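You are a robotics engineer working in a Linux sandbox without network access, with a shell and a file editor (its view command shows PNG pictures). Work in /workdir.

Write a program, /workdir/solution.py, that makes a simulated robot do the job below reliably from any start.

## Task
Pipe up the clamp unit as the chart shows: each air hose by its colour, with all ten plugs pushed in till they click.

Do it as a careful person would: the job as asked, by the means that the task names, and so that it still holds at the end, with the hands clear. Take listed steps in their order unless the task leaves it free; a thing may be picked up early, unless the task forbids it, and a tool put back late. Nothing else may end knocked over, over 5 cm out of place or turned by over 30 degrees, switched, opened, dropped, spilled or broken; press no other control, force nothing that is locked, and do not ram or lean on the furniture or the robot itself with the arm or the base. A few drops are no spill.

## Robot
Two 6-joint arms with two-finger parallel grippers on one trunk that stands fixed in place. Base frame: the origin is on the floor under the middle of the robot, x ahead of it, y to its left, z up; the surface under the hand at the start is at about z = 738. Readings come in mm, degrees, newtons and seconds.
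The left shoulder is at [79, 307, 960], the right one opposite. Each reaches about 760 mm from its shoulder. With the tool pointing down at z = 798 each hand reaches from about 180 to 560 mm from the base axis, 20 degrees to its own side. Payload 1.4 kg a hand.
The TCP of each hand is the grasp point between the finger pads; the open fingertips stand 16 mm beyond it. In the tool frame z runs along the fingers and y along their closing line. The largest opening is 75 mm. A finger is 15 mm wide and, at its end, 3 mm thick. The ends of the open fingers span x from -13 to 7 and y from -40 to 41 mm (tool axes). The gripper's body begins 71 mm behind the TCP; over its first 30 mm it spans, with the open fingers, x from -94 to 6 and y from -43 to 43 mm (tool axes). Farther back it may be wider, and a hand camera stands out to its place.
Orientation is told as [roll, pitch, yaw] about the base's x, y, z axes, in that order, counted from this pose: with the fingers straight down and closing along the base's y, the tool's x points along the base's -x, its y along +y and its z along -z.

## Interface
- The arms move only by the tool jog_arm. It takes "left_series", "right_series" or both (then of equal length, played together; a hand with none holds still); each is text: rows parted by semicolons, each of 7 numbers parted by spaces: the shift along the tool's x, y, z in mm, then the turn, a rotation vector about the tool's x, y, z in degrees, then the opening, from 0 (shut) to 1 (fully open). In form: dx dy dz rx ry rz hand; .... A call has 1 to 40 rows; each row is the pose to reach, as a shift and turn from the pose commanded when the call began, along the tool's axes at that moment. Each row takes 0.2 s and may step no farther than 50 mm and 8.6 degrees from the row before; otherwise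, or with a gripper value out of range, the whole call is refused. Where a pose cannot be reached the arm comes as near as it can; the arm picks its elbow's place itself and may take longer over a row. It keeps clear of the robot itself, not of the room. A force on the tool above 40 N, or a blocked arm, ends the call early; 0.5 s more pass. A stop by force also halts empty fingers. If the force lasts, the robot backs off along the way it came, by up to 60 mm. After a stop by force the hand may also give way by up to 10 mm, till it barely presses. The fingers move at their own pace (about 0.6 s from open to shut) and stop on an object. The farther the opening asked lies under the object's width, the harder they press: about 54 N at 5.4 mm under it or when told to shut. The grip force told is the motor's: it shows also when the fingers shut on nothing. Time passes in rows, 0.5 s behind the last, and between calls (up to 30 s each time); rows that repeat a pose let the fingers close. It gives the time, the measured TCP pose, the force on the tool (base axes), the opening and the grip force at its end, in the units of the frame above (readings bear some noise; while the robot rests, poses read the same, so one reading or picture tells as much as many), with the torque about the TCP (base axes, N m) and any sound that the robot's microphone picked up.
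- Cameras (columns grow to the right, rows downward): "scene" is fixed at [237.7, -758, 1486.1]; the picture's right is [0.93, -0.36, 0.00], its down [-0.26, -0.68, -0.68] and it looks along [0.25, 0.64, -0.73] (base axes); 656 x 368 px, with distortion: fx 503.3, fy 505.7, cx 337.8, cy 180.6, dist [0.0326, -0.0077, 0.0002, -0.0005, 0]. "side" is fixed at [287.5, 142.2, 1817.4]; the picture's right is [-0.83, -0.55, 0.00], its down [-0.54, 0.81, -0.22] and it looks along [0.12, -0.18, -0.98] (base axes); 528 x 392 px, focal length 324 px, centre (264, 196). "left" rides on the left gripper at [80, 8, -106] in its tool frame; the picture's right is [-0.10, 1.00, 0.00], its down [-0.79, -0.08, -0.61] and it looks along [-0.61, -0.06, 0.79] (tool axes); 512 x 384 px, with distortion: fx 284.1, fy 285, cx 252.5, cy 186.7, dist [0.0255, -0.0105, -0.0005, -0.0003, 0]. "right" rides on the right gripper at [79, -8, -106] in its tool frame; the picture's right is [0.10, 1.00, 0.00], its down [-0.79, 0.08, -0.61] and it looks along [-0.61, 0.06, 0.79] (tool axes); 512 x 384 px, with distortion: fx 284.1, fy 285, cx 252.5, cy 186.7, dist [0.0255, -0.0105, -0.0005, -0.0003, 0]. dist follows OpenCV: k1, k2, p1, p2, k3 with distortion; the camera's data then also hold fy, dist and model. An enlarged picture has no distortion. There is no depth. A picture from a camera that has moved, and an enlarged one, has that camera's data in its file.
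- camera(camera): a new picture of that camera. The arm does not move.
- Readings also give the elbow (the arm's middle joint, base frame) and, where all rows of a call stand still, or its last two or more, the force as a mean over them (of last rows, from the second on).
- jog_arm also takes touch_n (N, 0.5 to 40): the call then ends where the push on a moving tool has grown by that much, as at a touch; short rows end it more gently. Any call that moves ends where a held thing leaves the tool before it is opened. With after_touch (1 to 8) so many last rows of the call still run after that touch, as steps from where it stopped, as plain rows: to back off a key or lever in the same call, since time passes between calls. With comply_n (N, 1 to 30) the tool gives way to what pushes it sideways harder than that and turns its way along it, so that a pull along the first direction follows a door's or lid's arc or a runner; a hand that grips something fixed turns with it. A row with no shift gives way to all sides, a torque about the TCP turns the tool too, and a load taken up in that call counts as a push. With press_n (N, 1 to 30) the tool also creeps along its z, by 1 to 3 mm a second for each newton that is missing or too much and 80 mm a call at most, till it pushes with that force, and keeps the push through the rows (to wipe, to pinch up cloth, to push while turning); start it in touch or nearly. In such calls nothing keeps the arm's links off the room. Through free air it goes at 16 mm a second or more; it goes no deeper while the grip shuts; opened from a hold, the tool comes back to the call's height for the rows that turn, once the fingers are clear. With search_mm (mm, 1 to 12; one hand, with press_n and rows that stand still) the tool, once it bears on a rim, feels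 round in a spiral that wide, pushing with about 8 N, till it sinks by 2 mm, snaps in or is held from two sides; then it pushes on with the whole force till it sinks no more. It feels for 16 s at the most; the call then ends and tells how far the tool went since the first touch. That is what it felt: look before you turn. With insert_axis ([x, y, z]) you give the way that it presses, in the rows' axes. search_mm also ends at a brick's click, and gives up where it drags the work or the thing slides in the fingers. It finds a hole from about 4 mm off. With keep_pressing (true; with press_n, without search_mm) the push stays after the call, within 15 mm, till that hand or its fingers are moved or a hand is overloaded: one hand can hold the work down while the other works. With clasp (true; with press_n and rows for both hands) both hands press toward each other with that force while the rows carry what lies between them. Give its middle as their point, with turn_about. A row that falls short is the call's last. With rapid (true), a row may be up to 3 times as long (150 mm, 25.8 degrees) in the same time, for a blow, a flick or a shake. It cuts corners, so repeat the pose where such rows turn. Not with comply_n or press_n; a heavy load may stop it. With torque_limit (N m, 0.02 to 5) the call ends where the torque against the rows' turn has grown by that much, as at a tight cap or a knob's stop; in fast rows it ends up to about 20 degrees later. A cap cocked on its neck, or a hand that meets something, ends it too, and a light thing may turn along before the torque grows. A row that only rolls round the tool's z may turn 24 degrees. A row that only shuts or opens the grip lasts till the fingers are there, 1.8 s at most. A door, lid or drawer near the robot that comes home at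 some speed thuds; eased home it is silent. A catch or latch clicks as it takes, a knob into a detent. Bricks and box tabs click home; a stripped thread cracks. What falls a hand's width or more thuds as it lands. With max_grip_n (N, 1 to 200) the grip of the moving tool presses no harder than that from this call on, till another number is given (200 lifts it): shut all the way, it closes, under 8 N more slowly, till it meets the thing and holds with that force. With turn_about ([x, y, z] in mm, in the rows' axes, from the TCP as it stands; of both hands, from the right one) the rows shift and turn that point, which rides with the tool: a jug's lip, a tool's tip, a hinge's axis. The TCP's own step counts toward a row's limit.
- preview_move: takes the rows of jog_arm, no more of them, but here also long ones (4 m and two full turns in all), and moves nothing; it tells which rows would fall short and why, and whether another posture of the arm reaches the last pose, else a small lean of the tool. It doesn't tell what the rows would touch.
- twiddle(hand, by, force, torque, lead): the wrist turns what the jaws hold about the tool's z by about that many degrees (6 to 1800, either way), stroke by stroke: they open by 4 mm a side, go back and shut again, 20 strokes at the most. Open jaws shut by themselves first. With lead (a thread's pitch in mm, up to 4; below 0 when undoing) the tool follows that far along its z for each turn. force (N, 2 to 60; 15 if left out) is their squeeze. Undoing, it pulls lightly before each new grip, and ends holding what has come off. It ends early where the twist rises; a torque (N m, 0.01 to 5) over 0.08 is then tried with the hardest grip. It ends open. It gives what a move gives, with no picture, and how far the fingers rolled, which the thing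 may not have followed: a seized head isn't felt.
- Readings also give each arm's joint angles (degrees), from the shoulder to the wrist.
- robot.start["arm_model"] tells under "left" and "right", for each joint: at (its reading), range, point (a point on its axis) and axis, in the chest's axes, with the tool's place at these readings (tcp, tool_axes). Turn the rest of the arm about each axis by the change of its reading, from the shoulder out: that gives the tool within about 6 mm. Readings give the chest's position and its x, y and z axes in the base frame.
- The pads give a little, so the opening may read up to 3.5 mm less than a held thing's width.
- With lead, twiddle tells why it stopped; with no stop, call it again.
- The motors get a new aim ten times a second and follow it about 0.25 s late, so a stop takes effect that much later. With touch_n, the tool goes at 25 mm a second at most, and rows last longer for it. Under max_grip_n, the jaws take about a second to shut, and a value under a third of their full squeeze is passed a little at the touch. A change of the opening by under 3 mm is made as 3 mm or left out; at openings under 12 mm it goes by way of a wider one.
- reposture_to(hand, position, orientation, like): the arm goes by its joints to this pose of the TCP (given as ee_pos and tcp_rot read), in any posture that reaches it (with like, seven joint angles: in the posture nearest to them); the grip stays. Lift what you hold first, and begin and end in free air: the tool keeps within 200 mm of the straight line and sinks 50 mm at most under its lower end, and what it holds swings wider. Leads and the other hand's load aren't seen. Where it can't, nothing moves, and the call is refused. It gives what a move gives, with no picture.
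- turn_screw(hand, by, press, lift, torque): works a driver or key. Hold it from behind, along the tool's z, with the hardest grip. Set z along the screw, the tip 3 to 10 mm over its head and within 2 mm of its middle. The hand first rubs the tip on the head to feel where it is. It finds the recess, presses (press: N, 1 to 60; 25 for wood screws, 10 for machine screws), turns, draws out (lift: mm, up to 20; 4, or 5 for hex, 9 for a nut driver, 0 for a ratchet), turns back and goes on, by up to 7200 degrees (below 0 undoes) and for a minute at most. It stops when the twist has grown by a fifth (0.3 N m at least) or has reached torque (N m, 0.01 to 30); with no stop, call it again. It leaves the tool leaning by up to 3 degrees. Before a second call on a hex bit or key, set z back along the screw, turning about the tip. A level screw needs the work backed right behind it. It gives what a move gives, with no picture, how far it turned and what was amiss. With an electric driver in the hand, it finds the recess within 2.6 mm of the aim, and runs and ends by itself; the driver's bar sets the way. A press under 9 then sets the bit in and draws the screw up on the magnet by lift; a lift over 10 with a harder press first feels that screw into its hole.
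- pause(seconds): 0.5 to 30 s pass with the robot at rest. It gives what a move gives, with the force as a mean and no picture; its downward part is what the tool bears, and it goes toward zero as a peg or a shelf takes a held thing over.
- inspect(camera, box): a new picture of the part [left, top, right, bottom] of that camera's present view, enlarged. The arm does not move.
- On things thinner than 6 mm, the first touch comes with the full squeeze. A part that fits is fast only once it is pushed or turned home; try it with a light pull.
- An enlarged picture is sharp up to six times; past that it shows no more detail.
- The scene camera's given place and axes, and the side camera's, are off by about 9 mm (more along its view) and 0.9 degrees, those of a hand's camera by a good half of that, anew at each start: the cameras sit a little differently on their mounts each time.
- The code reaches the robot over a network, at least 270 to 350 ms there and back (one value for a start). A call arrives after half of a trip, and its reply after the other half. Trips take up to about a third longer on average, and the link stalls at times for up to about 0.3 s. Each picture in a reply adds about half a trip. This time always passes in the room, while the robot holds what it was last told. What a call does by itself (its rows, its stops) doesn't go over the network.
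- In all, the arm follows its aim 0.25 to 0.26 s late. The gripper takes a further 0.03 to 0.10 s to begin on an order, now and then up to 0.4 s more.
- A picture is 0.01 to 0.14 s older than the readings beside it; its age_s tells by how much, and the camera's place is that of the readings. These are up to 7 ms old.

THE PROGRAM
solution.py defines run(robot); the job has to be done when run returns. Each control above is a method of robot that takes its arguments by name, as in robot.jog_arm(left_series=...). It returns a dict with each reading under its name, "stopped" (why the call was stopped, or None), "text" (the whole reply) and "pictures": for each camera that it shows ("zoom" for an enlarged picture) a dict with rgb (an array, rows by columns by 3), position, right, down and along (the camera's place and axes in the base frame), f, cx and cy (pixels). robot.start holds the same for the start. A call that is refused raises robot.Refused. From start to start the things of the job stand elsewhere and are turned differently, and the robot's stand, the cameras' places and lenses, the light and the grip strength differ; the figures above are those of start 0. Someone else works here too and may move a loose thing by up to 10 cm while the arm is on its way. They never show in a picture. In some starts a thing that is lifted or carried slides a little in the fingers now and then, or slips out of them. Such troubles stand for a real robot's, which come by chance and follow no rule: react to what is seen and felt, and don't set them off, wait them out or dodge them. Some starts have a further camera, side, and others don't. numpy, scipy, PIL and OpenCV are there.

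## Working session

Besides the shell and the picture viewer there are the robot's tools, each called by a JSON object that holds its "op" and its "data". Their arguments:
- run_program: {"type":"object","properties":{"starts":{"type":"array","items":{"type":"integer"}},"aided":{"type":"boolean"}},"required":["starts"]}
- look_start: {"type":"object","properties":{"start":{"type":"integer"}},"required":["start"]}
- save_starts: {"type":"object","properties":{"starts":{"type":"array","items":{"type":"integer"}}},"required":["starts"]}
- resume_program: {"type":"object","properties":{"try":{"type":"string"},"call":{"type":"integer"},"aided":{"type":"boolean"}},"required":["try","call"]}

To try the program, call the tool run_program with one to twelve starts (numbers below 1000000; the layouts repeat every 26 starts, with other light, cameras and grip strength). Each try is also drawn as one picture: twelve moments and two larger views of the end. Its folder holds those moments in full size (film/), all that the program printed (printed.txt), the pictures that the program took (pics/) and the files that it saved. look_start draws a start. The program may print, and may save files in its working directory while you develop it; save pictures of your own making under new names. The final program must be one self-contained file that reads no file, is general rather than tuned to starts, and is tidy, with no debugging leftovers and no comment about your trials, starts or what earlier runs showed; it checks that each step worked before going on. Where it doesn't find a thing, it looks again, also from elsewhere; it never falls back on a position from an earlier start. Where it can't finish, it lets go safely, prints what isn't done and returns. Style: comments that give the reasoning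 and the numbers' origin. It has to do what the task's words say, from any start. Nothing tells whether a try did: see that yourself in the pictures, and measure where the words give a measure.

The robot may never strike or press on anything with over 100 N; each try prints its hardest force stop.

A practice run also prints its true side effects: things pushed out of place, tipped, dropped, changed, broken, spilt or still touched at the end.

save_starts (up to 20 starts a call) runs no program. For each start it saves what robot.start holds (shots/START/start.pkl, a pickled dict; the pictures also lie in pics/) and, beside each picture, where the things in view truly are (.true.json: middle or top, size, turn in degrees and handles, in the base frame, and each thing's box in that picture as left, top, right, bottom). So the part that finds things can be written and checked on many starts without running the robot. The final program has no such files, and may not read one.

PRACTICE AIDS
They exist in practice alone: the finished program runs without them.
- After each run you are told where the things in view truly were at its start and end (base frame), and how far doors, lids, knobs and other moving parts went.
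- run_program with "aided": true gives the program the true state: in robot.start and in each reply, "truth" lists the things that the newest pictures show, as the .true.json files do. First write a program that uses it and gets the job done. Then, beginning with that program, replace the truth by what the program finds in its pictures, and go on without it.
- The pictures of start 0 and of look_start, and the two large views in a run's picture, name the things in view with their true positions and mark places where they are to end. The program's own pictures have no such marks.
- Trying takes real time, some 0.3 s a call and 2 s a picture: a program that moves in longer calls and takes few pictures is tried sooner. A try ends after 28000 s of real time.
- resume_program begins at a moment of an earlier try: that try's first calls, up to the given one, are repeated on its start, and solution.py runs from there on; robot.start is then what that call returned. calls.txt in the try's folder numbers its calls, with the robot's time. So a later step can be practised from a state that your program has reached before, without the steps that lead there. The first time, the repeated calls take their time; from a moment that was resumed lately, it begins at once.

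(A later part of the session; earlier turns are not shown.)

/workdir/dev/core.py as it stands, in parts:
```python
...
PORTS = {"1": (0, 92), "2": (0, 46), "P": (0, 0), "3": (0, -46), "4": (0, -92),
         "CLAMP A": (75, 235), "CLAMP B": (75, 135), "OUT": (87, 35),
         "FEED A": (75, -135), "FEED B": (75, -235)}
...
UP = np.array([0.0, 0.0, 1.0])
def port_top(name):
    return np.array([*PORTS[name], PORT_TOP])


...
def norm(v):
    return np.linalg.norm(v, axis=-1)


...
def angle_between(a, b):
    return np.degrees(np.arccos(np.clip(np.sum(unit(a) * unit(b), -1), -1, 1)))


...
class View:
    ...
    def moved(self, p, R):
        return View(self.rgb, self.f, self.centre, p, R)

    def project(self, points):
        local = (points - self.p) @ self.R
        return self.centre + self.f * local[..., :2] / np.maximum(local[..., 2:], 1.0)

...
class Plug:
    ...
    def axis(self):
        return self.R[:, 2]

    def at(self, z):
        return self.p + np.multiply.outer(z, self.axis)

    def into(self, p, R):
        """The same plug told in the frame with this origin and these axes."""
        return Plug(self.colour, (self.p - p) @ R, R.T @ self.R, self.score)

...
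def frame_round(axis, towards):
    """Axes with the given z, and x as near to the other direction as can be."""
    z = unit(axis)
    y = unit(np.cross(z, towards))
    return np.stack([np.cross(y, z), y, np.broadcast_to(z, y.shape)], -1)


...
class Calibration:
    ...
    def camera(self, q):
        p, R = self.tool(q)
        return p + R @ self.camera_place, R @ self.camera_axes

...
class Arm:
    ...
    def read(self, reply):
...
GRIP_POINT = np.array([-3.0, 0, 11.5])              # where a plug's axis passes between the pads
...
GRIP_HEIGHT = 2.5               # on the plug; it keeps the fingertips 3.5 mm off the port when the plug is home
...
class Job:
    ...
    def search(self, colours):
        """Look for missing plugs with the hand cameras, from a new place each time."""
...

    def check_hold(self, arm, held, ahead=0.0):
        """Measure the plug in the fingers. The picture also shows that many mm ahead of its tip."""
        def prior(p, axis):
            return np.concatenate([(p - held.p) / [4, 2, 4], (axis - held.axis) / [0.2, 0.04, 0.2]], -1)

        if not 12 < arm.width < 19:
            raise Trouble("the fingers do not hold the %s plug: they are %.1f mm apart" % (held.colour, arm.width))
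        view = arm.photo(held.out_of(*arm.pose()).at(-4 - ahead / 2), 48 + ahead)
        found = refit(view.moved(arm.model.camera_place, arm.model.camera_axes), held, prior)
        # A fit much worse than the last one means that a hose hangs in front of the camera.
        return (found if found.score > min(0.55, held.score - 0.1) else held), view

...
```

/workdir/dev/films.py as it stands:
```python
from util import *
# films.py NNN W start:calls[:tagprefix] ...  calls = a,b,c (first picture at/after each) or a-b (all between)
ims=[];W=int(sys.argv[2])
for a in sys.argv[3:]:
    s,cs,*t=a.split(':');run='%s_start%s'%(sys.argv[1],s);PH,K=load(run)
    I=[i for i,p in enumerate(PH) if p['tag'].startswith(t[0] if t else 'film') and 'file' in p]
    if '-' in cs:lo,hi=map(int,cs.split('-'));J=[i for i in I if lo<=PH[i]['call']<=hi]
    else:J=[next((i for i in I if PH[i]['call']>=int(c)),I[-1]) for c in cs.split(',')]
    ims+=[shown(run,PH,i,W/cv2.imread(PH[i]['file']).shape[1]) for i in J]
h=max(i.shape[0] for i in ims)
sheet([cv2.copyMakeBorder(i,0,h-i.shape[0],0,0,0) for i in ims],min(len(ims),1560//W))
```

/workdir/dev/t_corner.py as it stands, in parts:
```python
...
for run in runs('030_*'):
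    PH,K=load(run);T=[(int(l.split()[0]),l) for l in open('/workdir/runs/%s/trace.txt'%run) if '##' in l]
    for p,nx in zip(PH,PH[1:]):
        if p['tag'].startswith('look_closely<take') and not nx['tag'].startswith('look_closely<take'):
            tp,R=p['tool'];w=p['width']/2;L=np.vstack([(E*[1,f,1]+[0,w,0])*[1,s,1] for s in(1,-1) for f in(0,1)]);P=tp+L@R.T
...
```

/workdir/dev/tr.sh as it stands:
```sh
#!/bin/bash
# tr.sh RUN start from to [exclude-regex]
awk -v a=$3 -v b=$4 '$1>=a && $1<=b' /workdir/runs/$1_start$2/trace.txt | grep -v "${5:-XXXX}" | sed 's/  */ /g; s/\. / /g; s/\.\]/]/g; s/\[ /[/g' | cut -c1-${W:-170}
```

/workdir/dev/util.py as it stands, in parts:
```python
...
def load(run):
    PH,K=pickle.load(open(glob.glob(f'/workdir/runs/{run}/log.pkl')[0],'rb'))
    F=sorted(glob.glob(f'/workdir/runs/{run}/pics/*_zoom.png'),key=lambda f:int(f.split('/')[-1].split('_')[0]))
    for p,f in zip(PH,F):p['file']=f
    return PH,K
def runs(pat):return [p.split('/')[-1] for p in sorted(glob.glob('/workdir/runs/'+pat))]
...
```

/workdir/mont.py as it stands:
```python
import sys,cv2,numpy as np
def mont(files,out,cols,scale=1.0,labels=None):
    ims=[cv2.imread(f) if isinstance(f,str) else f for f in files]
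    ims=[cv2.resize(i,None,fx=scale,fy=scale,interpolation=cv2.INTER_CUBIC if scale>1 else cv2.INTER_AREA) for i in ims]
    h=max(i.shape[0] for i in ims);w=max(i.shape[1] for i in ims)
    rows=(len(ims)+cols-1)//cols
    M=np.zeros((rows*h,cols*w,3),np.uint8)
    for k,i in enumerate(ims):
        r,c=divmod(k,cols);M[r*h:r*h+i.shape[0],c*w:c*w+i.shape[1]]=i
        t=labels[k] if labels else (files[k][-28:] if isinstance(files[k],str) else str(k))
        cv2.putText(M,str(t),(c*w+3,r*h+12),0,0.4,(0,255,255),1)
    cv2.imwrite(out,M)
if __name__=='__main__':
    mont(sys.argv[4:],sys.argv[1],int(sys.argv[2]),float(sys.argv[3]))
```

```bash
cd /workdir/dev; cat > t_hold.py <<'E'
from util import *
rows=[]
for run in runs(sys.argv[1]):
    PH,K=load(run);last=None
    for i,p in enumerate(PH):
        F=[f for f in p['fits'] if f[0]=='plug']
        if p['tag'].startswith('look_closely<take') and F:
            f=max(F,key=lambda f:f[5]);w=Plug(f[6],f[3],f[4],f[5]);last=w.into(*p['tool']),w,p
        elif p['tag'].startswith('check_hold') and F and last:
            f=F[-1];h=Plug(f[6],f[3],f[4],f[5]);b,w,p0=last;last=None
            sl=lambda h:np.degrees(np.arctan2(-h.axis[0],-h.axis[2]));off=lambda h:(h.at(GRIP_HEIGHT)-GRIP_POINT)@frame_round(h.axis,-UP)
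            rows.append((round(angle_between(w.axis,UP))<80,abs(np.degrees(np.arcsin(b.axis[1]))),'%-4s %4d tilt %3.0f yz %5.2f skew %4.0f slant %3.0f -> %3.0f (%+3.0f) off %s -> %s w%.1f'%(run[9:],p['call'],angle_between(w.axis,UP),p0['tool'][1][2,1],np.degrees(np.arcsin(b.axis[1])),sl(b),sl(h),sl(h)-sl(b),off(b).round(),off(h).round(),p['width']),sl(h)-sl(b),off(h)[2]))
for r in sorted(rows):
    if r[0] or abs(r[3])>4 or abs(r[4])>2.5:print(r[2].replace('. ',' ').replace('.]',']'))
print(len(rows))
E
python3 t_hold.py '032_*'
```

```text
14    307 tilt  95 yz  0.09 skew    1 slant  66 ->  66 ( +0) off [ 1 -3 -3] -> [ 1  0 -3] w16.9
102   438 tilt  85 yz -0.15 skew   -1 slant  58 ->  58 ( +0) off [-2 -5  3] -> [-2 -0  3] w16.7
102   581 tilt 100 yz  0.03 skew   -1 slant  67 ->  69 ( +1) off [-3  1  4] -> [-2 -0  5] w17.4
102   394 tilt  87 yz -0.07 skew   -1 slant  62 ->  62 ( -1) off [-1  3  6] -> [-1  0  8] w16.1
24    544 tilt  89 yz -0.20 skew   12 slant  56 ->  61 ( +5) off [-2 -4  1] -> [-2  0 -0] w15.0
8     154 tilt  90 yz  0.09 skew   13 slant  64 ->  63 ( -1) off [-3  4 -4] -> [-4  1 -5] w17.0
12    780 tilt  95 yz -0.23 skew  -14 slant  68 ->  61 ( -8) off [-3 -5 -2] -> [-6  1 -3] w13.9
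2     215 tilt  90 yz -0.06 skew   14 slant  58 ->  61 ( +2) off [-1 -0 -2] -> [-0  0 -4] w16.9
4     639 tilt  90 yz -0.19 skew  -15 slant  63 ->  63 ( -0) off [-1 -4 -0] -> [-1  0 -3] w14.9
17    797 tilt  90 yz -0.19 skew  -15 slant  63 ->  61 ( -2) off [-1 -4 -3] -> [-1 -0 -6] w15.0
12    125 tilt  91 yz -0.01 skew  -15 slant  66 ->  65 ( -1) off [-0 -0 -1] -> [-3  0 -3] w16.4
8     110 tilt  93 yz  0.08 skew  -27 slant  62 ->  62 ( +0) off [-1  2 -1] -> [-1 -1 -4] w16.3
119   456 tilt  90 yz  0.01 skew   27 slant  61 ->  60 ( -0) off [-1 -0  2] -> [-1  0 -3] w16.6
2     364 tilt  95 yz -0.13 skew   28 slant  63 ->  61 ( -1) off [-1 -1 -3] -> [-1 -0 -8] w14.9
21    189 tilt  88 yz -0.12 skew  -28 slant  62 ->  66 ( +5) off [-0 -3 -2] -> [ 3 -0 -4] w14.9
17    355 tilt  90 yz -0.18 skew  -29 slant  64 ->  58 ( -6) off [-1 -3 -2] -> [-2  0 -4] w16.3
17    683 tilt  93 yz -0.02 skew  -29 slant  62 ->  58 ( -4) off [-0  0  1] -> [-1 -0 -6] w17.0
21    451 tilt  90 yz -0.10 skew  -30 slant  63 ->  60 ( -3) off [-0 -1  1] -> [ 0 -0 -3] w14.7
24    218 tilt  39 yz  0.36 skew   -0 slant  54 ->  53 ( -1) off [ 1 -2  1] -> [ 2  0 -0] w17.0
20    801 tilt  44 yz  0.65 skew   -0 slant  53 ->  53 ( -0) off [-0 -0 -0] -> [-0  0 -0] w14.6
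119   312 tilt  52 yz  0.79 skew   -0 slant  51 ->  52 ( +1) off [-1  4 -1] -> [-1 -0 -1] w16.4
14    221 tilt  38 yz  0.61 skew   -0 slant  58 ->  58 ( +0) off [-0  1 -2] -> [-0  0 -1] w15.1
21    240 tilt  39 yz -0.34 skew   -0 slant  57 ->  57 ( +1) off [-2  0  1] -> [-2 -0  1] w16.6
119   285 tilt  51 yz  0.77 skew   -0 slant  54 ->  97 (+43) off [-0  4 -0] -> [-1  0  3] w16.4
119   411 tilt  44 yz  0.50 skew    0 slant  51 ->  50 ( -0) off [-1 -0 -1] -> [-1  0 -1] w14.6
12    723 tilt  26 yz  0.43 skew   -0 slant  55 ->  55 ( -0) off [ 0  1 -2] -> [ 0  0 -1] w15.2
7     497 tilt  28 yz -0.18 skew    0 slant  62 ->  63 ( +1) off [-1 -1 -0] -> [-1  1 -1] w17.1
4     694 tilt  52 yz -0.67 skew    0 slant  50 ->  53 ( +3) off [-2  2 -0] -> [-1 -0 -0] w14.9
8     743 tilt  52 yz -0.11 skew    0 slant  64 ->  60 ( -4) off [-0  3 -0] -> [-2  1  1] w15.3
24    503 tilt  47 yz -0.11 skew    0 slant  56 ->  55 ( -0) off [-1  1 -1] -> [-0  0 -2] w16.8
14    826 tilt  43 yz -0.63 skew   -0 slant  55 ->  54 ( -0) off [-0 -1 -2] -> [ 0  1 -2] w14.8
4     526 tilt  40 yz  0.64 skew   -0 slant  53 ->  54 ( +0) off [ 0 -0 -1] -> [ 0 -0 -1] w14.6
102  1023 tilt  59 yz -0.72 skew    0 slant  59 ->  59 ( -0) off [-1 -2 -2] -> [ 0 -0 -1] w14.7
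119   513 tilt  48 yz  0.75 skew    0 slant  53 ->  54 ( +0) off [-1  5 -1] -> [-1  0 -2] w17.0
21    328 tilt  46 yz  0.12 skew    0 slant  55 ->  54 ( -0) off [-0 -0 -1] -> [ 0  0 -1] w17.0
24    592 tilt  46 yz  0.33 skew    0 slant  54 ->  54 ( -0) off [-1  1  1] -> [-0  0  1] w14.5
8     548 tilt  48 yz -0.74 skew    0 slant  54 ->  52 ( -1) off [-1 -5 -1] -> [-3 -0 -2] w15.0
17    573 tilt  35 yz  0.57 skew    0 slant  58 ->  58 ( +0) off [-1  1 -1] -> [-1 -0 -1] w16.7
7     377 tilt  23 yz -0.39 skew   -0 slant  55 ->  55 ( +0) off [ 0 -2 -2] -> [-0  1 -2] w14.7
20    518 tilt  47 yz -0.42 skew   -0 slant  56 ->  56 ( +0) off [ 0 -0 -0] -> [ 0 -0 -0] w17.1
21    411 tilt  36 yz  0.51 skew    0 slant  55 ->  56 ( +0) off [-1 -3 -0] -> [-1  0  0] w14.7
102   513 tilt  45 yz -0.65 skew   -0 slant  61 ->  63 ( +1) off [-1  1 -0] -> [-1 -0 -0] w16.3
17    836 tilt  44 yz -0.56 skew   -1 slant  54 ->  54 ( +1) off [-0  1 -1] -> [-1 -0 -1] w16.7
20    379 tilt  51 yz  0.46 skew    1 slant  55 ->  56 ( +0) off [-0 -1  1] -> [0 0 1] w17.1
20    681 tilt  45 yz -0.49 skew   -1 slant  53 ->  53 ( -0) off [ 1  0 -2] -> [ 1 -0 -2] w17.1
4     896 tilt  23 yz -0.40 skew   -1 slant  58 ->  58 ( -0) off [ 0  0 -2] -> [ 1 -0 -2] w17.0
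7     136 tilt  40 yz  0.20 skew   -1 slant  55 ->  55 ( -0) off [ 0 -1 -1] -> [ 1 -0 -1] w14.8
7     582 tilt  23 yz  0.39 skew    1 slant  59 ->  59 ( -0) off [-0  1 -2] -> [-0 -0 -2] w17.1
24    700 tilt  37 yz -0.57 skew    1 slant  54 ->  54 ( +0) off [-0 -0 -0] -> [-0  0 -0] w17.0
102   167 tilt  44 yz -0.69 skew    1 slant  55 ->  55 ( +0) off [-0 -0  0] -> [-0 -0  0] w16.5
7     272 tilt  56 yz -0.69 skew    1 slant  51 ->  50 ( -1) off [ 0 -1 -0] -> [-1  1 -0] w14.7
14    647 tilt  46 yz -0.40 skew   -1 slant  54 ->  56 ( +2) off [1 1 1] -> [-1  1  1] w14.8
24    362 tilt  52 yz  0.30 skew    1 slant  59 ->  59 ( -0) off [-1  1 -1] -> [-1  0 -1] w17.0
4     369 tilt  43 yz  0.40 skew    1 slant  58 ->  57 ( -1) off [-2  5 -2] -> [-4 -0 -3] w14.6
119   125 tilt  48 yz  0.62 skew    1 slant  54 ->  55 ( +1) off [-1 -2 -0] -> [-1  0 -0] w16.6
14    492 tilt  46 yz  0.26 skew   -1 slant  57 ->  58 ( +0) off [-1  0 -1] -> [-1  0 -1] w17.3
14    363 tilt  47 yz  0.64 skew    1 slant  54 ->  54 ( -0) off [-1  1 -1] -> [-1  0 -2] w17.3
20    153 tilt  51 yz -0.76 skew   -1 slant  59 ->  60 ( +0) off [-1 -3 -1] -> [-0 -0 -2] w17.1
119   675 tilt  52 yz  0.56 skew    1 slant  55 ->  54 ( -2) off [-1  1 -1] -> [-1  0 -1] w14.8
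21    141 tilt  47 yz  0.42 skew    1 slant  55 ->  54 ( -1) off [-1  1 -0] -> [-1  0 -0] w14.7
17    167 tilt  49 yz -0.66 skew   -1 slant  61 ->  62 ( +0) off [-0 -1 -0] -> [-0 -0 -0] w17.0
2     170 tilt  50 yz -0.75 skew    2 slant  59 ->  59 ( +0) off [-1  2 -0] -> [-1  0 -0] w17.1
17    728 tilt  55 yz -0.68 skew   -2 slant  53 ->  53 ( -0) off [-1 -1 -1] -> [-2 -0 -1] w17.1
12    422 tilt  35 yz  0.49 skew    3 slant  56 ->  58 ( +2) off [ 1 -3  1] -> [1 0 1] w14.9
4     195 tilt  46 yz  0.73 skew    3 slant  55 ->  55 ( -0) off [-0  1 -0] -> [-0 -1 -0] w14.7
12    833 tilt  51 yz  0.00 skew   -4 slant  81 ->  81 ( +0) off [-2  1  0] -> [-2  0  0] w14.9
12   1013 tilt  38 yz  0.06 skew   -5 slant  83 ->  79 ( -3) off [ 1 -2 -1] -> [ 2  0 -1] w15.5
17    421 tilt  37 yz  0.42 skew   -5 slant  61 ->  64 ( +2) off [ 1 -1 -2] -> [ 0 -0 -1] w15.0
119   544 tilt  20 yz  0.51 skew   11 slant  62 ->  61 ( -1) off [-2  2 -0] -> [-6  0 -1] w14.6
8     376 tilt  58 yz -0.28 skew  -12 slant  63 ->  58 ( -5) off [-1 -1  2] -> [-4  1  3] w15.0
12    179 tilt  46 yz  0.21 skew  -14 slant  54 ->  58 ( +4) off [ 0 -1  0] -> [1 0 2] w14.9
102   860 tilt  60 yz -0.33 skew   14 slant  62 ->  67 ( +5) off [-0  5  1] -> [-2 -1  5] w16.1
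102   916 tilt  60 yz -0.52 skew   14 slant  64 ->  74 (+10) off [-2  1 -4] -> [-1 -0 -2] w14.5
12    919 tilt  25 yz -0.01 skew   14 slant  62 ->  67 ( +5) off [-0  1 -1] -> [ 1  0 -1] w14.9
12   1121 tilt  32 yz  0.09 skew   14 slant  63 ->  66 ( +3) off [-0 -1  0] -> [ 0  0 -0] w14.9
8     254 tilt  51 yz  0.17 skew   15 slant  63 ->  62 ( -1) off [1 2 1] -> [ 1 -0  1] w14.6
102   994 tilt  60 yz -0.45 skew   15 slant  61 ->  75 (+14) off [-2  3 -2] -> [-8  0  0] w14.3
2     410 tilt  47 yz  0.19 skew   15 slant  56 ->  56 ( -0) off [ 1 -0  0] -> [ 2  0 -1] w14.7
2     305 tilt  51 yz -0.02 skew   20 slant  62 ->  67 ( +6) off [-0  1 -4] -> [-2  0 -3] w15.0
102   941 tilt  62 yz  0.09 skew   27 slant  65 ->  68 ( +3) off [-0 -2  1] -> [-1 -0  0] w15.0
102   885 tilt  64 yz  0.31 skew   27 slant  65 ->  68 ( +2) off [ 1 -1 -1] -> [ 1 -0 -1] w14.5
102   964 tilt  63 yz  0.38 skew   29 slant  66 ->  68 ( +2) off [ 1 -0  1] -> [-1 -0 -0] w14.7
12   1048 tilt  32 yz  0.24 skew   29 slant  67 ->  75 ( +8) off [ 1  1 -3] -> [ 4  0 -5] w14.6
12   1095 tilt  45 yz -0.20 skew  -42 slant  75 ->  66 ( -9) off [ 2 -3 -3] -> [-1  0  4] w14.6
127
```

```bash
cd /workdir/dev; W=130 ./tr.sh 032 4 484 503 "survey\|move go<park\|hold"; echo; W=130 ./tr.sh 032 8 385 412 "survey\|move go<park\|hold"
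```

```text
484 830 creep [0 -0.3 0 -0.6 0 0 ] err [-0.1 1 0 ]
485 830 port [-0.5 0.6 -0.7] f0.75 TIP [1.3 -1.3 5.4] lean [0.1 0.9] F [-1.2 1.9 2.1]
486 833 creep [0 1.2 0 0 0 0 ] err [0.1 -0.4 1.7]
487 835 press 4 True F [1.6 -1.4 6.2] tip z -4.9 lean 1.1
488 835 port [-1.7 -0.9 -2.5] f0.71 TIP [-1 0.7 -2.3] lean [0.8 -0 ] F [1.3 -1.6 6.2]
489 838 press 8 True F [1.3 -1.2 8.3] tip z -8.6 lean 1.5
490 839 press 12 True F [2.3 -1.5 12.3] tip z -13.8 lean 2.1
491 841 press 16 True F [2.5 -1.5 18 ] tip z -17.6 lean 2.5
492 843 press 19 True F [1.5 0.1 22.4] tip z -19.7 lean 2.7
493 845 press 22 True F [1.4 -0.4 23.7] tip z -23.9 lean 3.0
494 847 press 25 True F [2.1 -0.9 26.3] tip z -25.1 lean 3.2
495 849 ## !call 495 jog_arm {'stopped': 'stopped in row 5 (left hand): the arm was blocked; the commanded pose is now the measure
496 850 press 28 False F [-1 1 -0.3] tip z -9.2 lean 2.7
497 853 press 10 True F [0.1 0.1 13.1] tip z -13.9 lean 3.0
498 855 press 3 True F [-0.4 -1.1 6.7] tip z -11.1 lean 3.0
499 857 press 0 True F [-0.8 -0.1 0.9] tip z -8.7 lean 2.9
499 857 ## the blue plug did not click in port 1
500 859 move lift<set_in<handle 1 l [46 30 126 -24 135 30] [-21 89 63] err [-0.4 -0.2 -26.3]
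502 864 move let_go<handle<step 1 l [51 20 129 -14 138 34] [-53 83 102] err [0.5 -1.1 0.5]

385 742 creep [0 0.8 0 0 -0.5 -2.7] err [-1.4 1.1 -2.4]
386 742 port [0 0 0] f0.21 TIP [-1.2 0.5 2.9] lean [0.6 -1.7] F [3.1 -5.8 1.8]
387 745 creep [0 -0.2 0 0 -0.4 -0.8] err [-0.3 0.6 -1.8]
388 745 port [0 0 0] f0.21 TIP [-0.4 1.5 3.4] lean [0 -2.2] F [0.2 -2.4 0.9]
389 749 creep [0 1 0 0 0 0] err [1.6 -1.4 5.4]
390 751 press 4 True F [0.9 -0.7 4.9] tip z -4.7 lean 1.8
391 751 port [0 0 0] f0.32 TIP [-2.1 -2.4 -4.7] lean [0.3 -1.5] F [-0.2 1.1 4.9]
392 754 press 8 True F [-1.4 0.3 8.7] tip z -6.6 lean 1.5
393 756 press 12 True F [3.3 -1.5 14.9] tip z -7.8 lean 1.6
394 757 press 16 True F [5.5 -1.8 19.3] tip z -9.1 lean 1.6
395 759 press 19 True F [1.6 -1.8 22.2] tip z -10.2 lean 1.5
396 761 press 22 True F [1 -0.8 24.2] tip z -11.7 lean 1.2
397 762 press 25 True F [4.1 -2.2 27.5] tip z -12.8 lean 1.3
398 764 press 28 True F [2.7 -1.6 29.6] tip z -16.5 lean 1.1
399 766 press 31 True F [2.8 -0.7 33.2] tip z -18.4 lean 0.9
400 767 press 34 True F [3.9 -1.1 36.2] tip z -19.4 lean 0.9
401 770 press 12 True F [-0.3 0.9 16.9] tip z -9.0 lean 1.9
402 772 press 3 True F [-2.6 1.4 6.6] tip z -5.5 lean 1.9
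403 774 press 0 True F [4.9 -2 1.1] tip z -3.0 lean 2.0
403 774 ## the red plug did not click in port CLAMP B
404 776 move lift<set_in<handle 1 l [39 51 74 67 35 -109] [84 149 90] err [-0.5 0.5 -3.3]
405 779 move lift<set_in<handle 1 l [39 50 72 71 35 -109] [84 150 112] err [-0.5 0.7 -3.1]
407 784 move go<carry<set_in 3 l [39 50 72 69 34 -107] [87 148 105] err [1.7 1.3 1.7]
410 788 move enter<set_in<handle 1 l [39 53 74 63 34 -107] [87 147 77] err [2.2 0.8 1.8]
411 788 port [0 0 0] f0.19 TIP [-2.4 1.7 10.6] lean [0.9 -1.2] F [-0.8 -1.1 1.6]
412 792 creep [0 0.9 0 0 -0.6 -2.6] err [1 0.1 2.4]
```

```bash
cd /workdir/dev; cat > t_push.py <<'E'
from util import *
import re
for run in runs(sys.argv[1]):
    PH,K=load(run);L=open('/workdir/runs/%s/trace.txt'%run).read().split('\n');C={c['n']:c for c in K['calls']};out=[];cur=[];snap=False
    for l in L+['0 0 end']:
        m=re.search(r'^ *(\d+).*press (\d+) (\w+) F \[(.*)\] tip z (\S+) lean (\S+)',l)
        if "'snap'" in l:snap=True
        if m:cur.append((int(m[1]),int(m[2]),m[3],np.array(m[4].split(),float),float(m[5]),float(m[6])))
        elif cur and '!call' not in l:
            if len(cur)>2:
                t=max(cur,key=lambda c:c[1]);c=C.get(t[0]) or C[t[0]-1]
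                out.append('%s%d(%d,%d)'%('' if snap else 'NO',t[1],t[3][2],norm(t[3][:2]))+(' c%d%s'%(t[0],c['q'].round().astype(int)) if not snap or t[1]>=25 else ''))
            cur=[];snap=False
    print(run[9:],' '.join(out).replace('  ',' '))
E
python3 t_push.py '032_*'
```

```text
102 19(14,4) 16(15,1) 19(15,1) 16(16,1) 16(17,2) 16(20,0) 16(19,1)
119 19(21,2) 16(15,1) 16(15,1) 16(16,5) 19(17,2) 19(16,1) 16(16,2) 12(15,4) 19(17,2) 16(18,1)
12 16(14,1) 19(20,4) 16(15,4) 19(17,2) 19(16,4) 16(17,2) 34(32,3) c804[ 47 35 117 -10 135 41]
14 19(17,4) 16(18,2) 16(14,2) 16(17,0) 19(16,4) 16(17,2) 19(18,5) 16(17,0) 16(15,4) 16(17,3)
17 16(15,2) 16(18,0) 16(17,5) 16(16,1) 19(18,5) 16(14,2) 19(17,2) 16(18,4) 16(13,2) 16(17,0)
2 16(15,1) 19(22,1) 19(17,1) 19(19,3) 16(15,3) 16(17,1) 19(17,3)
20 16(17,2) 19(19,3) 16(17,4) 16(16,1) 16(16,1) 16(17,1) 19(19,3) 16(17,0) 19(19,4) 16(18,2)
21 16(17,0) 16(17,1) 22(18,3) 19(21,1) 16(15,1) 16(19,3) 16(14,4) 16(18,2) 22(20,5)
24 16(14,5) 16(16,1) 19(20,1) 16(18,1) 16(15,3) 16(17,2) 19(15,3) 16(16,1) 19(14,7) 16(16,2)
4 16(16,2) 12(14,3) 16(16,3) 16(15,3) NO28(0,1) c496[ 47 32 127 -29 138 29] 16(17,1) 16(14,2) 16(19,1) 19(19,2) 16(17,1)
7 19(21,0) 16(17,1) 19(14,4) 19(19,2) 22(14,6) 16(16,2) 19(17,3) 16(17,1) 19(18,1) 16(16,0)
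8 NO34(38,5) c184[ 48  53  83  60  28 -108] 19(18,6) 19(20,3) 22(18,2) NO34(36,4) c400[ 40  56  75  63  36 -110] NO34(34,3) c425[ 39  56  76  62  35 -110] NO34(36,4) c454[ 39  60  68  71  35 -115] 16(15,1) 19(19,2) 22(16,3) NO34(34,2) c819[ 49 69 50 61 30 -91] NO34(27,1) c865[ 48 52 87 12 30 -57]
```

```bash
cd /workdir/dev; python3 films.py 032 390 8:174,391,416,810:check_hold 8:160,378,790 4:488:check_hold 4:470 12:795:check_hold 12:785 8:856:check_hold
```

```text
(no output)
```

View /workdir/v/a.png

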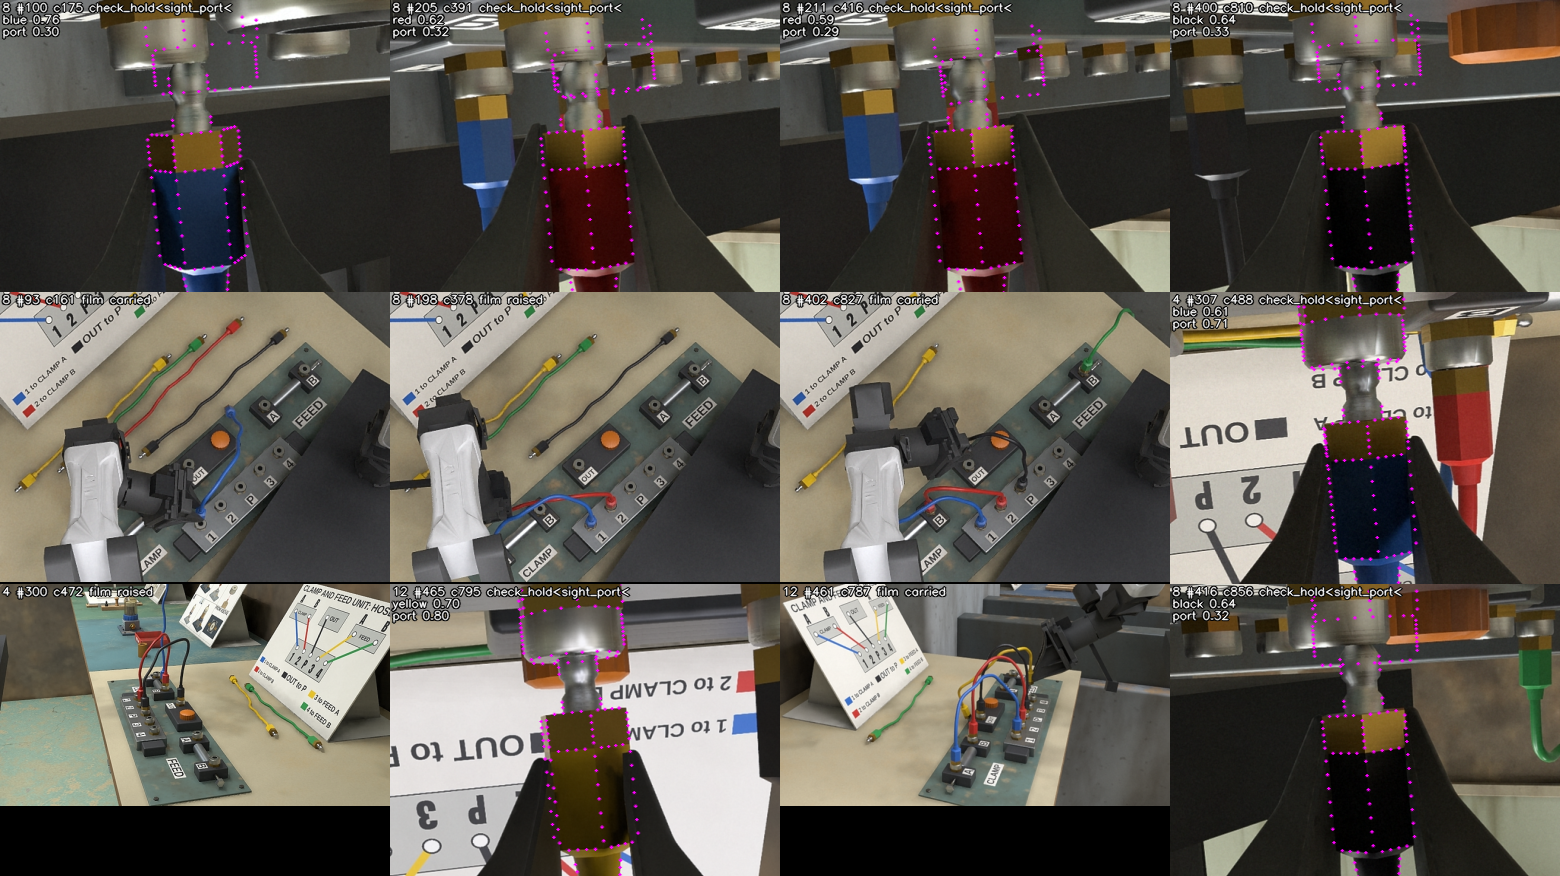

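```bash
cd /workdir/dev; cat > t_port.py <<'E'
from util import *
for run in runs(sys.argv[1]):
    PH,K=load(run);out={}
    for p in PH:
        for f in p['fits']:
            if f[0]=='port':
                n=min(PORTS,key=lambda n:norm(port_top(n)-f[3]));B=frame_round(UP,p['tool'][1][:,2])
                out.setdefault((p['side'][0],n),[]).append(np.r_[(f[3]-port_top(n))@B,f[5]])
    print(run[9:],' '.join('%s%s%s%.2f'%(s,n[0]+n[-1]*(len(n)>3),np.median(v,0)[:3].round().astype(int),np.median(v,0)[3]) for (s,n),v in out.items()).replace('[ ','[').replace('  ',' '))
    for s in('left','right'):print('     ',s,len(K[s].sightings),K[s].x.round(1)) if run[9:] in('8','2') else 0
E
python3 t_port.py '032_*'; python3 - <<'E'
from util import *
PH,K=load('032_start8');m=K['left']
for q,_,pts,px in m.sightings:
    v=[p['view'] for p in PH if p['side']=='left' and np.allclose(p['q'],q)][0]
    print(q.round(),len(pts),norm(v.moved(*m.camera(q)).project(pts)-px).mean().round(1))
E
```

```text
102 r4[0 0 0]0.79 rFB[1 -2 1]0.77 r3[1 0 0]0.81 r1[1 0 0]0.81 rCA[-1 -1 -1]0.74 r2[1 0 0]0.83 rCB[0 0 -1]0.84
119 l2[-1 -1 -1]0.79 lCB[0 0 0]0.71 l3[-1 -1 -1]0.79 lFA[1 0 0]0.80 l1[-1 -1 -1]0.78 lCA[0 0 0]0.81 l4[-1 0 -1]0.81 lFB[0 -1 -1]0.74 lP[-1 0 -1]0.86 lO[0 0 0]0.77
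12 lP[-1 -1 0]0.71 lO[1 0 0]0.74 l2[0 0 -1]0.82 lCB[-1 0 -1]0.82 l1[0 0 -1]0.77 lCA[-1 0 -1]0.83 l3[-1 -1 -1]0.81 lFA[-1 -1 -1]0.83
14 lP[-1 -1 0]0.68 lO[0 0 0]0.68 l2[0 -1 0]0.84 lCB[-1 0 0]0.78 l1[0 -1 0]0.80 lCA[0 0 -1]0.83 l3[-1 -1 1]0.77 rFA[0 -1 0]0.80 l4[0 0 0]0.82 rFB[-1 0 -1]0.85
17 rP[-2 2 0]0.83 rO[0 1 0]0.71 r2[-2 2 -1]0.79 lCB[-1 0 -1]0.73 r1[-2 1 0]0.72 lCA[0 0 -1]0.78 r3[-1 2 -1]0.76 rFA[1 -1 -1]0.72 r4[-1 1 -1]0.74 rFB[0 -1 -1]0.82
2 r4[1 0 0]0.83 rFB[1 0 0]0.86 l3[0 -1 0]0.63 rFA[0 0 0]0.69 lP[1 0 0]0.74 rO[1 0 0]0.74 l2[0 0 0]0.74
      left 9 [-132.    19.8    0.7   -0.3   -0.1   -4.2    0.    -0.1    0.1    1.7   -1.5   -0.2   -3.    -3.8    3.4   -0.3   -0.1    0. ]
      right 8 [-112.2   20.4   -3.2    0.    -0.    -4.2   -0.     0.    -0.    -2.5    0.9   -1.8    2.1   -1.8   -5.9   -0.3    0.1   -0. ]
20 rP[-1 1 0]0.79 rO[1 0 0]0.80 r2[-1 1 0]0.84 lCB[-1 -1 -1]0.81 l3[-1 -1 -1]0.75 rFA[0 1 0]0.78 r4[0 1 0]0.76 rFB[0 0 0]0.75 l1[0 -1 0]0.76 lCA[-1 0 0]0.80
21 rP[1 0 0]0.81 lO[0 -1 0]0.65 r3[0 1 0]0.81 rFA[0 0 0]0.86 r2[0 1 0]0.80 lCB[-1 0 0]0.74 l1[0 -2 0]0.80 lCA[0 0 0]0.69 r4[0 1 0]0.84
24 lP[0 -1 0]0.79 lO[0 0 0]0.70 r2[-1 -1 -1]0.78 lCB[0 -1 0]0.76 l3[0 0 0]0.77 rFA[-1 0 -1]0.67 l1[0 -2 0]0.83 lCA[-1 0 0]0.85 r4[0 -1 0]0.76 rFB[-1 0 -1]0.72
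4 lP[-1 0 0]0.75 lO[0 2 -2]0.70 l2[0 0 0]0.72 lCB[1 0 -2]0.74 l1[-1 0 -1]0.78 lCA[0 0 -2]0.74 r3[-1 2 0]0.79 rFA[0 0 -1]0.76 r4[0 1 -1]0.76 rFB[0 0 0]0.84
7 rP[0 -1 -1]0.73 lO[0 0 -1]0.80 r3[1 0 -1]0.57 rFA[-1 -1 0]0.82 r4[-1 0 -1]0.73 rFB[0 -1 0]0.77 l2[0 0 0]0.39 rCB[0 0 0]0.72 l1[0 0 0]0.83 lCA[-1 0 0]0.71
8 l1[0 -2 -1]0.32 rCA[1 1 -1]0.70 r2[1 2 0]0.80 lCB[0 0 1]0.23 rCB[1 1 -1]0.74 rFB[0 0 0]0.78 rP[0 1 0]0.72 lO[0 -2 -1]0.36
      left 9 [-147.5 -186.8    1.5   -0.3   -0.8  -11.6    0.     0.9   -1.5    4.4   -0.8   -2.6    3.1   -1.8    8.    -0.3    0.2    0. ]
      right 9 [-142.  -182.6    5.4   -0.2   -0.6  -11.7   -0.    -0.3   -0.5    3.5    2.4   -0.8    1.3    1.1    1.5    0.7   -0.1   -0. ]
[53. 28. 59. 82. 78. 43.] 19 3.1
[ 26.  23. 110.  40.  44.  24.] 18 0.8
[68. 39. 82. 25. 85. 80.] 10 2.3
[ 76.   7. 116.  21. 101.  80.] 10 3.0
[ 39.  20. 150. -40.  46. 109.] 13 2.3
[ 36.  41.  89.  48.  38. 112.] 8 3.8
[43. 79. 25. 72. 30. 53.] 15 16.0
[ 72.  39.  83.  25.  74. -88.] 7 6.3
[ 83.  -1. 145. -14. 104. -97.] 15 4.4
```

```bash
cd /workdir/dev; cat > t_cal2.py <<'E'
from util import *
for run in runs(sys.argv[1]):
    PH,K=load(run)
    for s in('left','right'):
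        m=K[s];S=[(q,[p['view'] for p in PH if p['side']==s and np.allclose(p['q'],q)][0],pts,px) for q,_,pts,px in m.sightings]
        print(run[9:],s[0],' '.join('%.1f%s'%(norm(v.moved(*m.camera(q)).project(pts)-px).mean(),'*'*int(q[2]<35)) for q,v,pts,px in S),m.x[3:5],m.x[7:12])
E
python3 t_cal2.py '032_*'; sed -n 80,185p ../src/c_view.py
```

```text
102 l 1.9 0.5 1.6* 2.1 0.8 1.3 3.5 1.5 [0.1 0. ] [-0.1 -0.1 -1.3  0.3 -2. ]
102 r 1.7 1.0 1.1 3.6 1.6 1.6 1.7 1.9 0.9 [ 0. -0.] [-0.3  0.6  2.6 -1.6  0.2]
119 l 0.8 1.1 0.3 0.4 0.8 0.4 1.2 0.5 0.8 [-0.  -0.1] [-0.  -0.1 -0.2  0.2  0.7]
119 r 2.1 2.2 3.1 1.8* 2.0* 0.5 1.3 2.8 2.5* [-0.3 -0.2] [-0.   0.5 -1.6 -0.5  4.1]
12 l 0.8 2.0 1.5 0.7 1.2 1.8 1.4 0.8 1.1 [ 0.  -0.1] [-0.1  0.   0.3  0.3  1.4]
12 r 0.9 1.5 0.6 1.0 1.7 1.6 5.0* 1.3 2.8 [ 0.1 -0.2] [ 0.3 -0.5  3.3 -0.4  0.6]
14 l 2.4 0.8 0.9 1.3 1.5 1.4 0.6 1.2 2.1 [-0.   0.1] [-0.1 -0.  -0.7 -1.5 -1. ]
14 r 1.4 2.4* 1.8 1.0 1.1 1.5* 1.8 1.2 0.8 [-0.1 -0.1] [-0.   0.  -2.7  1.2 -1.4]
17 l 1.1 0.2 1.8 0.6 0.9* 1.5 1.4* 0.9 0.5 [ 0.  -0.1] [ 0.1 -0.3 -0.5  1.5  0.5]
17 r 1.0 2.4 0.6 0.7 1.6 1.3 0.5 0.6 1.0 [0. 0.] [ 0.1 -0.1 -0.9 -0.3 -2.7]
2 l 1.7 1.1 0.4 0.5 0.7 1.0 1.9 1.7 0.8 [-0.3 -0.1] [-0.1  0.1  1.7 -1.5 -0.2]
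2 r 1.3 1.2 0.3 1.0 1.3 0.8 1.0 0.5 [ 0. -0.] [ 0.  -0.  -2.5  0.9 -1.8]
20 l 0.8 2.6 1.7 0.4 0.8 0.5 0.8 2.5 1.1 [-0.2  0.1] [ 0.1  0.2 -0.8 -1.1  1. ]
20 r 0.9 1.1 1.2 0.4 2.5 0.7 0.4 0.6 [ 0. -0.] [-0.1  0.2  1.   0.9  3.4]
21 l 1.5 0.8 1.0 0.3 2.8* 1.0 0.4 2.3 1.6 [ 0.1 -0.1] [-0.   0.  -1.7  0.2  0.1]
21 r 1.6 1.0 0.3 1.0 1.7 1.8 1.1 1.2 1.0 [-0.1 -0.3] [-0.1 -0.2 -0.7 -0.1 -1.3]
24 l 0.9 0.8 0.5 0.7 1.2 2.6 2.1 0.7 1.2 [ 0.2 -0.1] [-0.1 -0.2 -1.2  0.6 -2.2]
24 r 1.4 0.4 2.5 1.1 1.4 0.7 1.7 0.8 1.4 [0.  0.1] [ 0.1  0.3  2.3 -1.7  1.3]
4 l 1.5 0.5 1.8 1.3 1.0 0.4 1.8 0.6 [-0.   0.1] [ 0.1  0.3  1.8 -2.2  6.7]
4 r 0.8 3.7 0.5 1.1 0.8* 1.2 0.8 1.0 0.5* [0.1 0.1] [ 0.   0.3 -1.9  0.6  0.7]
7 l 1.3 1.5 1.5 0.7 1.1 1.7 1.8 0.7 0.3 [-0.2 -0. ] [ 0.  -0.2  0.3 -1.7  1. ]
7 r 0.9 1.1 1.1 1.7 1.3 0.8 1.6 0.8 0.4 [ 0. -0.] [ 0.1 -0.1 -0.6  1.1 -1. ]
8 l 3.1 0.8 2.3 3.0 2.3 3.8 16.0* 6.3 4.4 [-0.3 -0.8] [ 0.9 -1.5  4.4 -0.8 -2.6]
8 r 1.3 1.2 3.8 1.2 2.2 1.7 2.3 1.3 0.6 [-0.2 -0.6] [-0.3 -0.5  3.5  2.4 -0.8]
def find_marks(view, reach):
    """Labels and port holes within reach mm of where the view expects them: points, pixels."""
    step = 0.5
    grey = view.rgb.min(2).astype(np.float32)
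    marks = [(np.array(c, float), np.array(h, float), False) for c, h in LABELS]
    marks += [(port_top(name), np.full(2, HOLE_RADIUS), True) for name in PORTS]
    points, pixels = [], []
    for centre, half, is_hole in marks:
        sight = view.p - centre
        if unit(sight)[2] < 0.4 or not view.shows(view.project(centre + np.outer([1, -1], [*half, 0])), 6).all():
            continue
        border = np.round(half) + (2 if is_hole else 3)
        x, y = np.meshgrid(*(np.arange(-b, b + step, step) for b in border), indexing="ij")
        patch = view.top_view(grey, centre, border + reach, step)[0]
        if is_hole:
            pattern = np.clip((np.hypot(x, y) - HOLE_RADIUS) / step + 0.5, 0, 1)
        else:                                       # wipe out the writing, leaving a white box
            pattern = np.clip(np.minimum(half[0] - abs(x), half[1] - abs(y)) / step + 0.5, 0, 1)
            patch = cv2.morphologyEx(patch, cv2.MORPH_CLOSE, disc(2 / step))
        pattern = blur(pattern, max(0.6, 0.6 * norm(sight) / view.f / step))
        match = cv2.matchTemplate(patch, pattern, cv2.TM_CCOEFF_NORMED)
        i, j = np.unravel_index(match.argmax(), match.shape)
        if match[i, j] < 0.75 or min(i, j) == 0 or max(i, j) == len(match) - 1:
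            continue
        shift = np.array([i + vertex(*match[i - 1:i + 2, j]), j + vertex(*match[i, j - 1:j + 2])]) * step - reach
        points.append(centre)
        pixels.append(view.project(centre + [*shift, 0]))
    return np.reshape(points, (-1, 3)), np.reshape(pixels, (-1, 2))


def vertex(before, peak, after):
    """Offset of the top of a parabola through three neighbouring samples."""
    return 0.5 * (after - before) / np.maximum(2 * peak - before - after, 1e-9)


def resect(view, points, pixels):
    """Move the camera so that the points fall on the pixels. Gives the view and each miss in mm.

    The camera's height and tilt are known to some 15 mm and 4 degrees even before calibration."""
    scale = norm(points - view.p)[:, None] / view.f

    def posed(x):
        return view.moved(view.p + x[:3], turn(x[3:]) @ view.R)

    def residual(x):
        return np.r_[((posed(x).project(points) - pixels) * scale).ravel(), x / [60, 60, 30, 8, 8, 20]]

    fit = least_squares(residual, np.zeros(6), loss="soft_l1", max_nfev=30)
    return posed(fit.x), norm(fit.fun[:-6].reshape(-1, 2))


def sight_marks(view, reach):
    """The view posed on the marks that it shows within reach mm, with their points and pixels; or None."""
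    for reach in (reach, 4, 2):
        points, pixels = find_marks(view, reach)
        if len(points) < 5:
            return None
        view, miss = resect(view, points, pixels)
    good = miss < 0.4 + 0.4 * norm(points - view.p) / view.f
    return (view, points[good], pixels[good]) if good.sum() >= 5 else None


def find_unit(view, table):
    """The same view posed in the unit's frame, or None. It comes posed in the base frame.

    Dark signs on white are picked out in a top view. Each pair of them is tried as a pair
    of the unit's labels, and the best guesses are checked on label edges and port holes."""
    step = 1.5
    grey = view.rgb.min(2).astype(np.float32)
    top, places, seen = view.top_view(grey, np.array([450, 0, table + BLOCK_TOP]), (380, 750), step)
    wiped = cv2.morphologyEx(top, cv2.MORPH_CLOSE, disc(4.5 / step))
    white = blur(wiped, 3 / step)
    signs = (blur(wiped - top, 3 / step) + 0.5 * (white - blur(wiped, 10 / step))) * white * seen
    peaks = np.argwhere((signs == cv2.dilate(signs, disc(12 / step))) & (signs > 0))
    peaks = peaks[np.argsort(-signs[tuple(peaks.T)])[:90]]
    if len(peaks) < 4:
        return None
    spots = places[tuple(peaks.T)]
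    found = spots[:, 0] + 1j * spots[:, 1]           # complex numbers make turning a product
    labels = np.array([centre for centre, _ in LABELS[:10]])
    model = labels[:, 0] + 1j * labels[:, 1]
    guesses = []
    for a, b in ((0, 2), (1, 3), (2, 4), (0, 4), (0, 6), (4, 7), (5, 6), (7, 8), (6, 7)):
        factor = (found[None] - found[:, None]) / (model[b] - model[a])
        i, j = np.nonzero((abs(abs(factor) - 1) < 0.2) & (abs(np.angle(factor)) < 1.35))
        guesses.append(found[i, None] + factor[i, j, None] * (model - model[a]))
    guesses = np.concatenate(guesses)
    gaps = abs(guesses[:, :, None] - found)
    best, best_count = None, 7                       # eight marks do not line up by chance
    for k in np.argsort(-np.exp(-(gaps.min(2) / 8) ** 2).sum(1))[:12]:
        hit = gaps[k].min(1) < 12
        factor = (guesses[k, 0] - guesses[k, 4]) / (model[0] - model[4])
        origin = guesses[k, 2] - factor * model[2]
        back = about(2, -np.angle(factor))
        posed = view.moved(back @ (view.p - [origin.real, origin.imag, table]), back @ view.R)
        posed = resect(posed, labels[hit], view.project(spots[gaps[k].argmin(1)[hit]]))[0]
        sighting = sight_marks(posed, 8)
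        if sighting and len(sighting[1]) > best_count:
            best, best_count = sighting[0], len(sighting[1])
        if best_count >= 16:
            break
    return best
```

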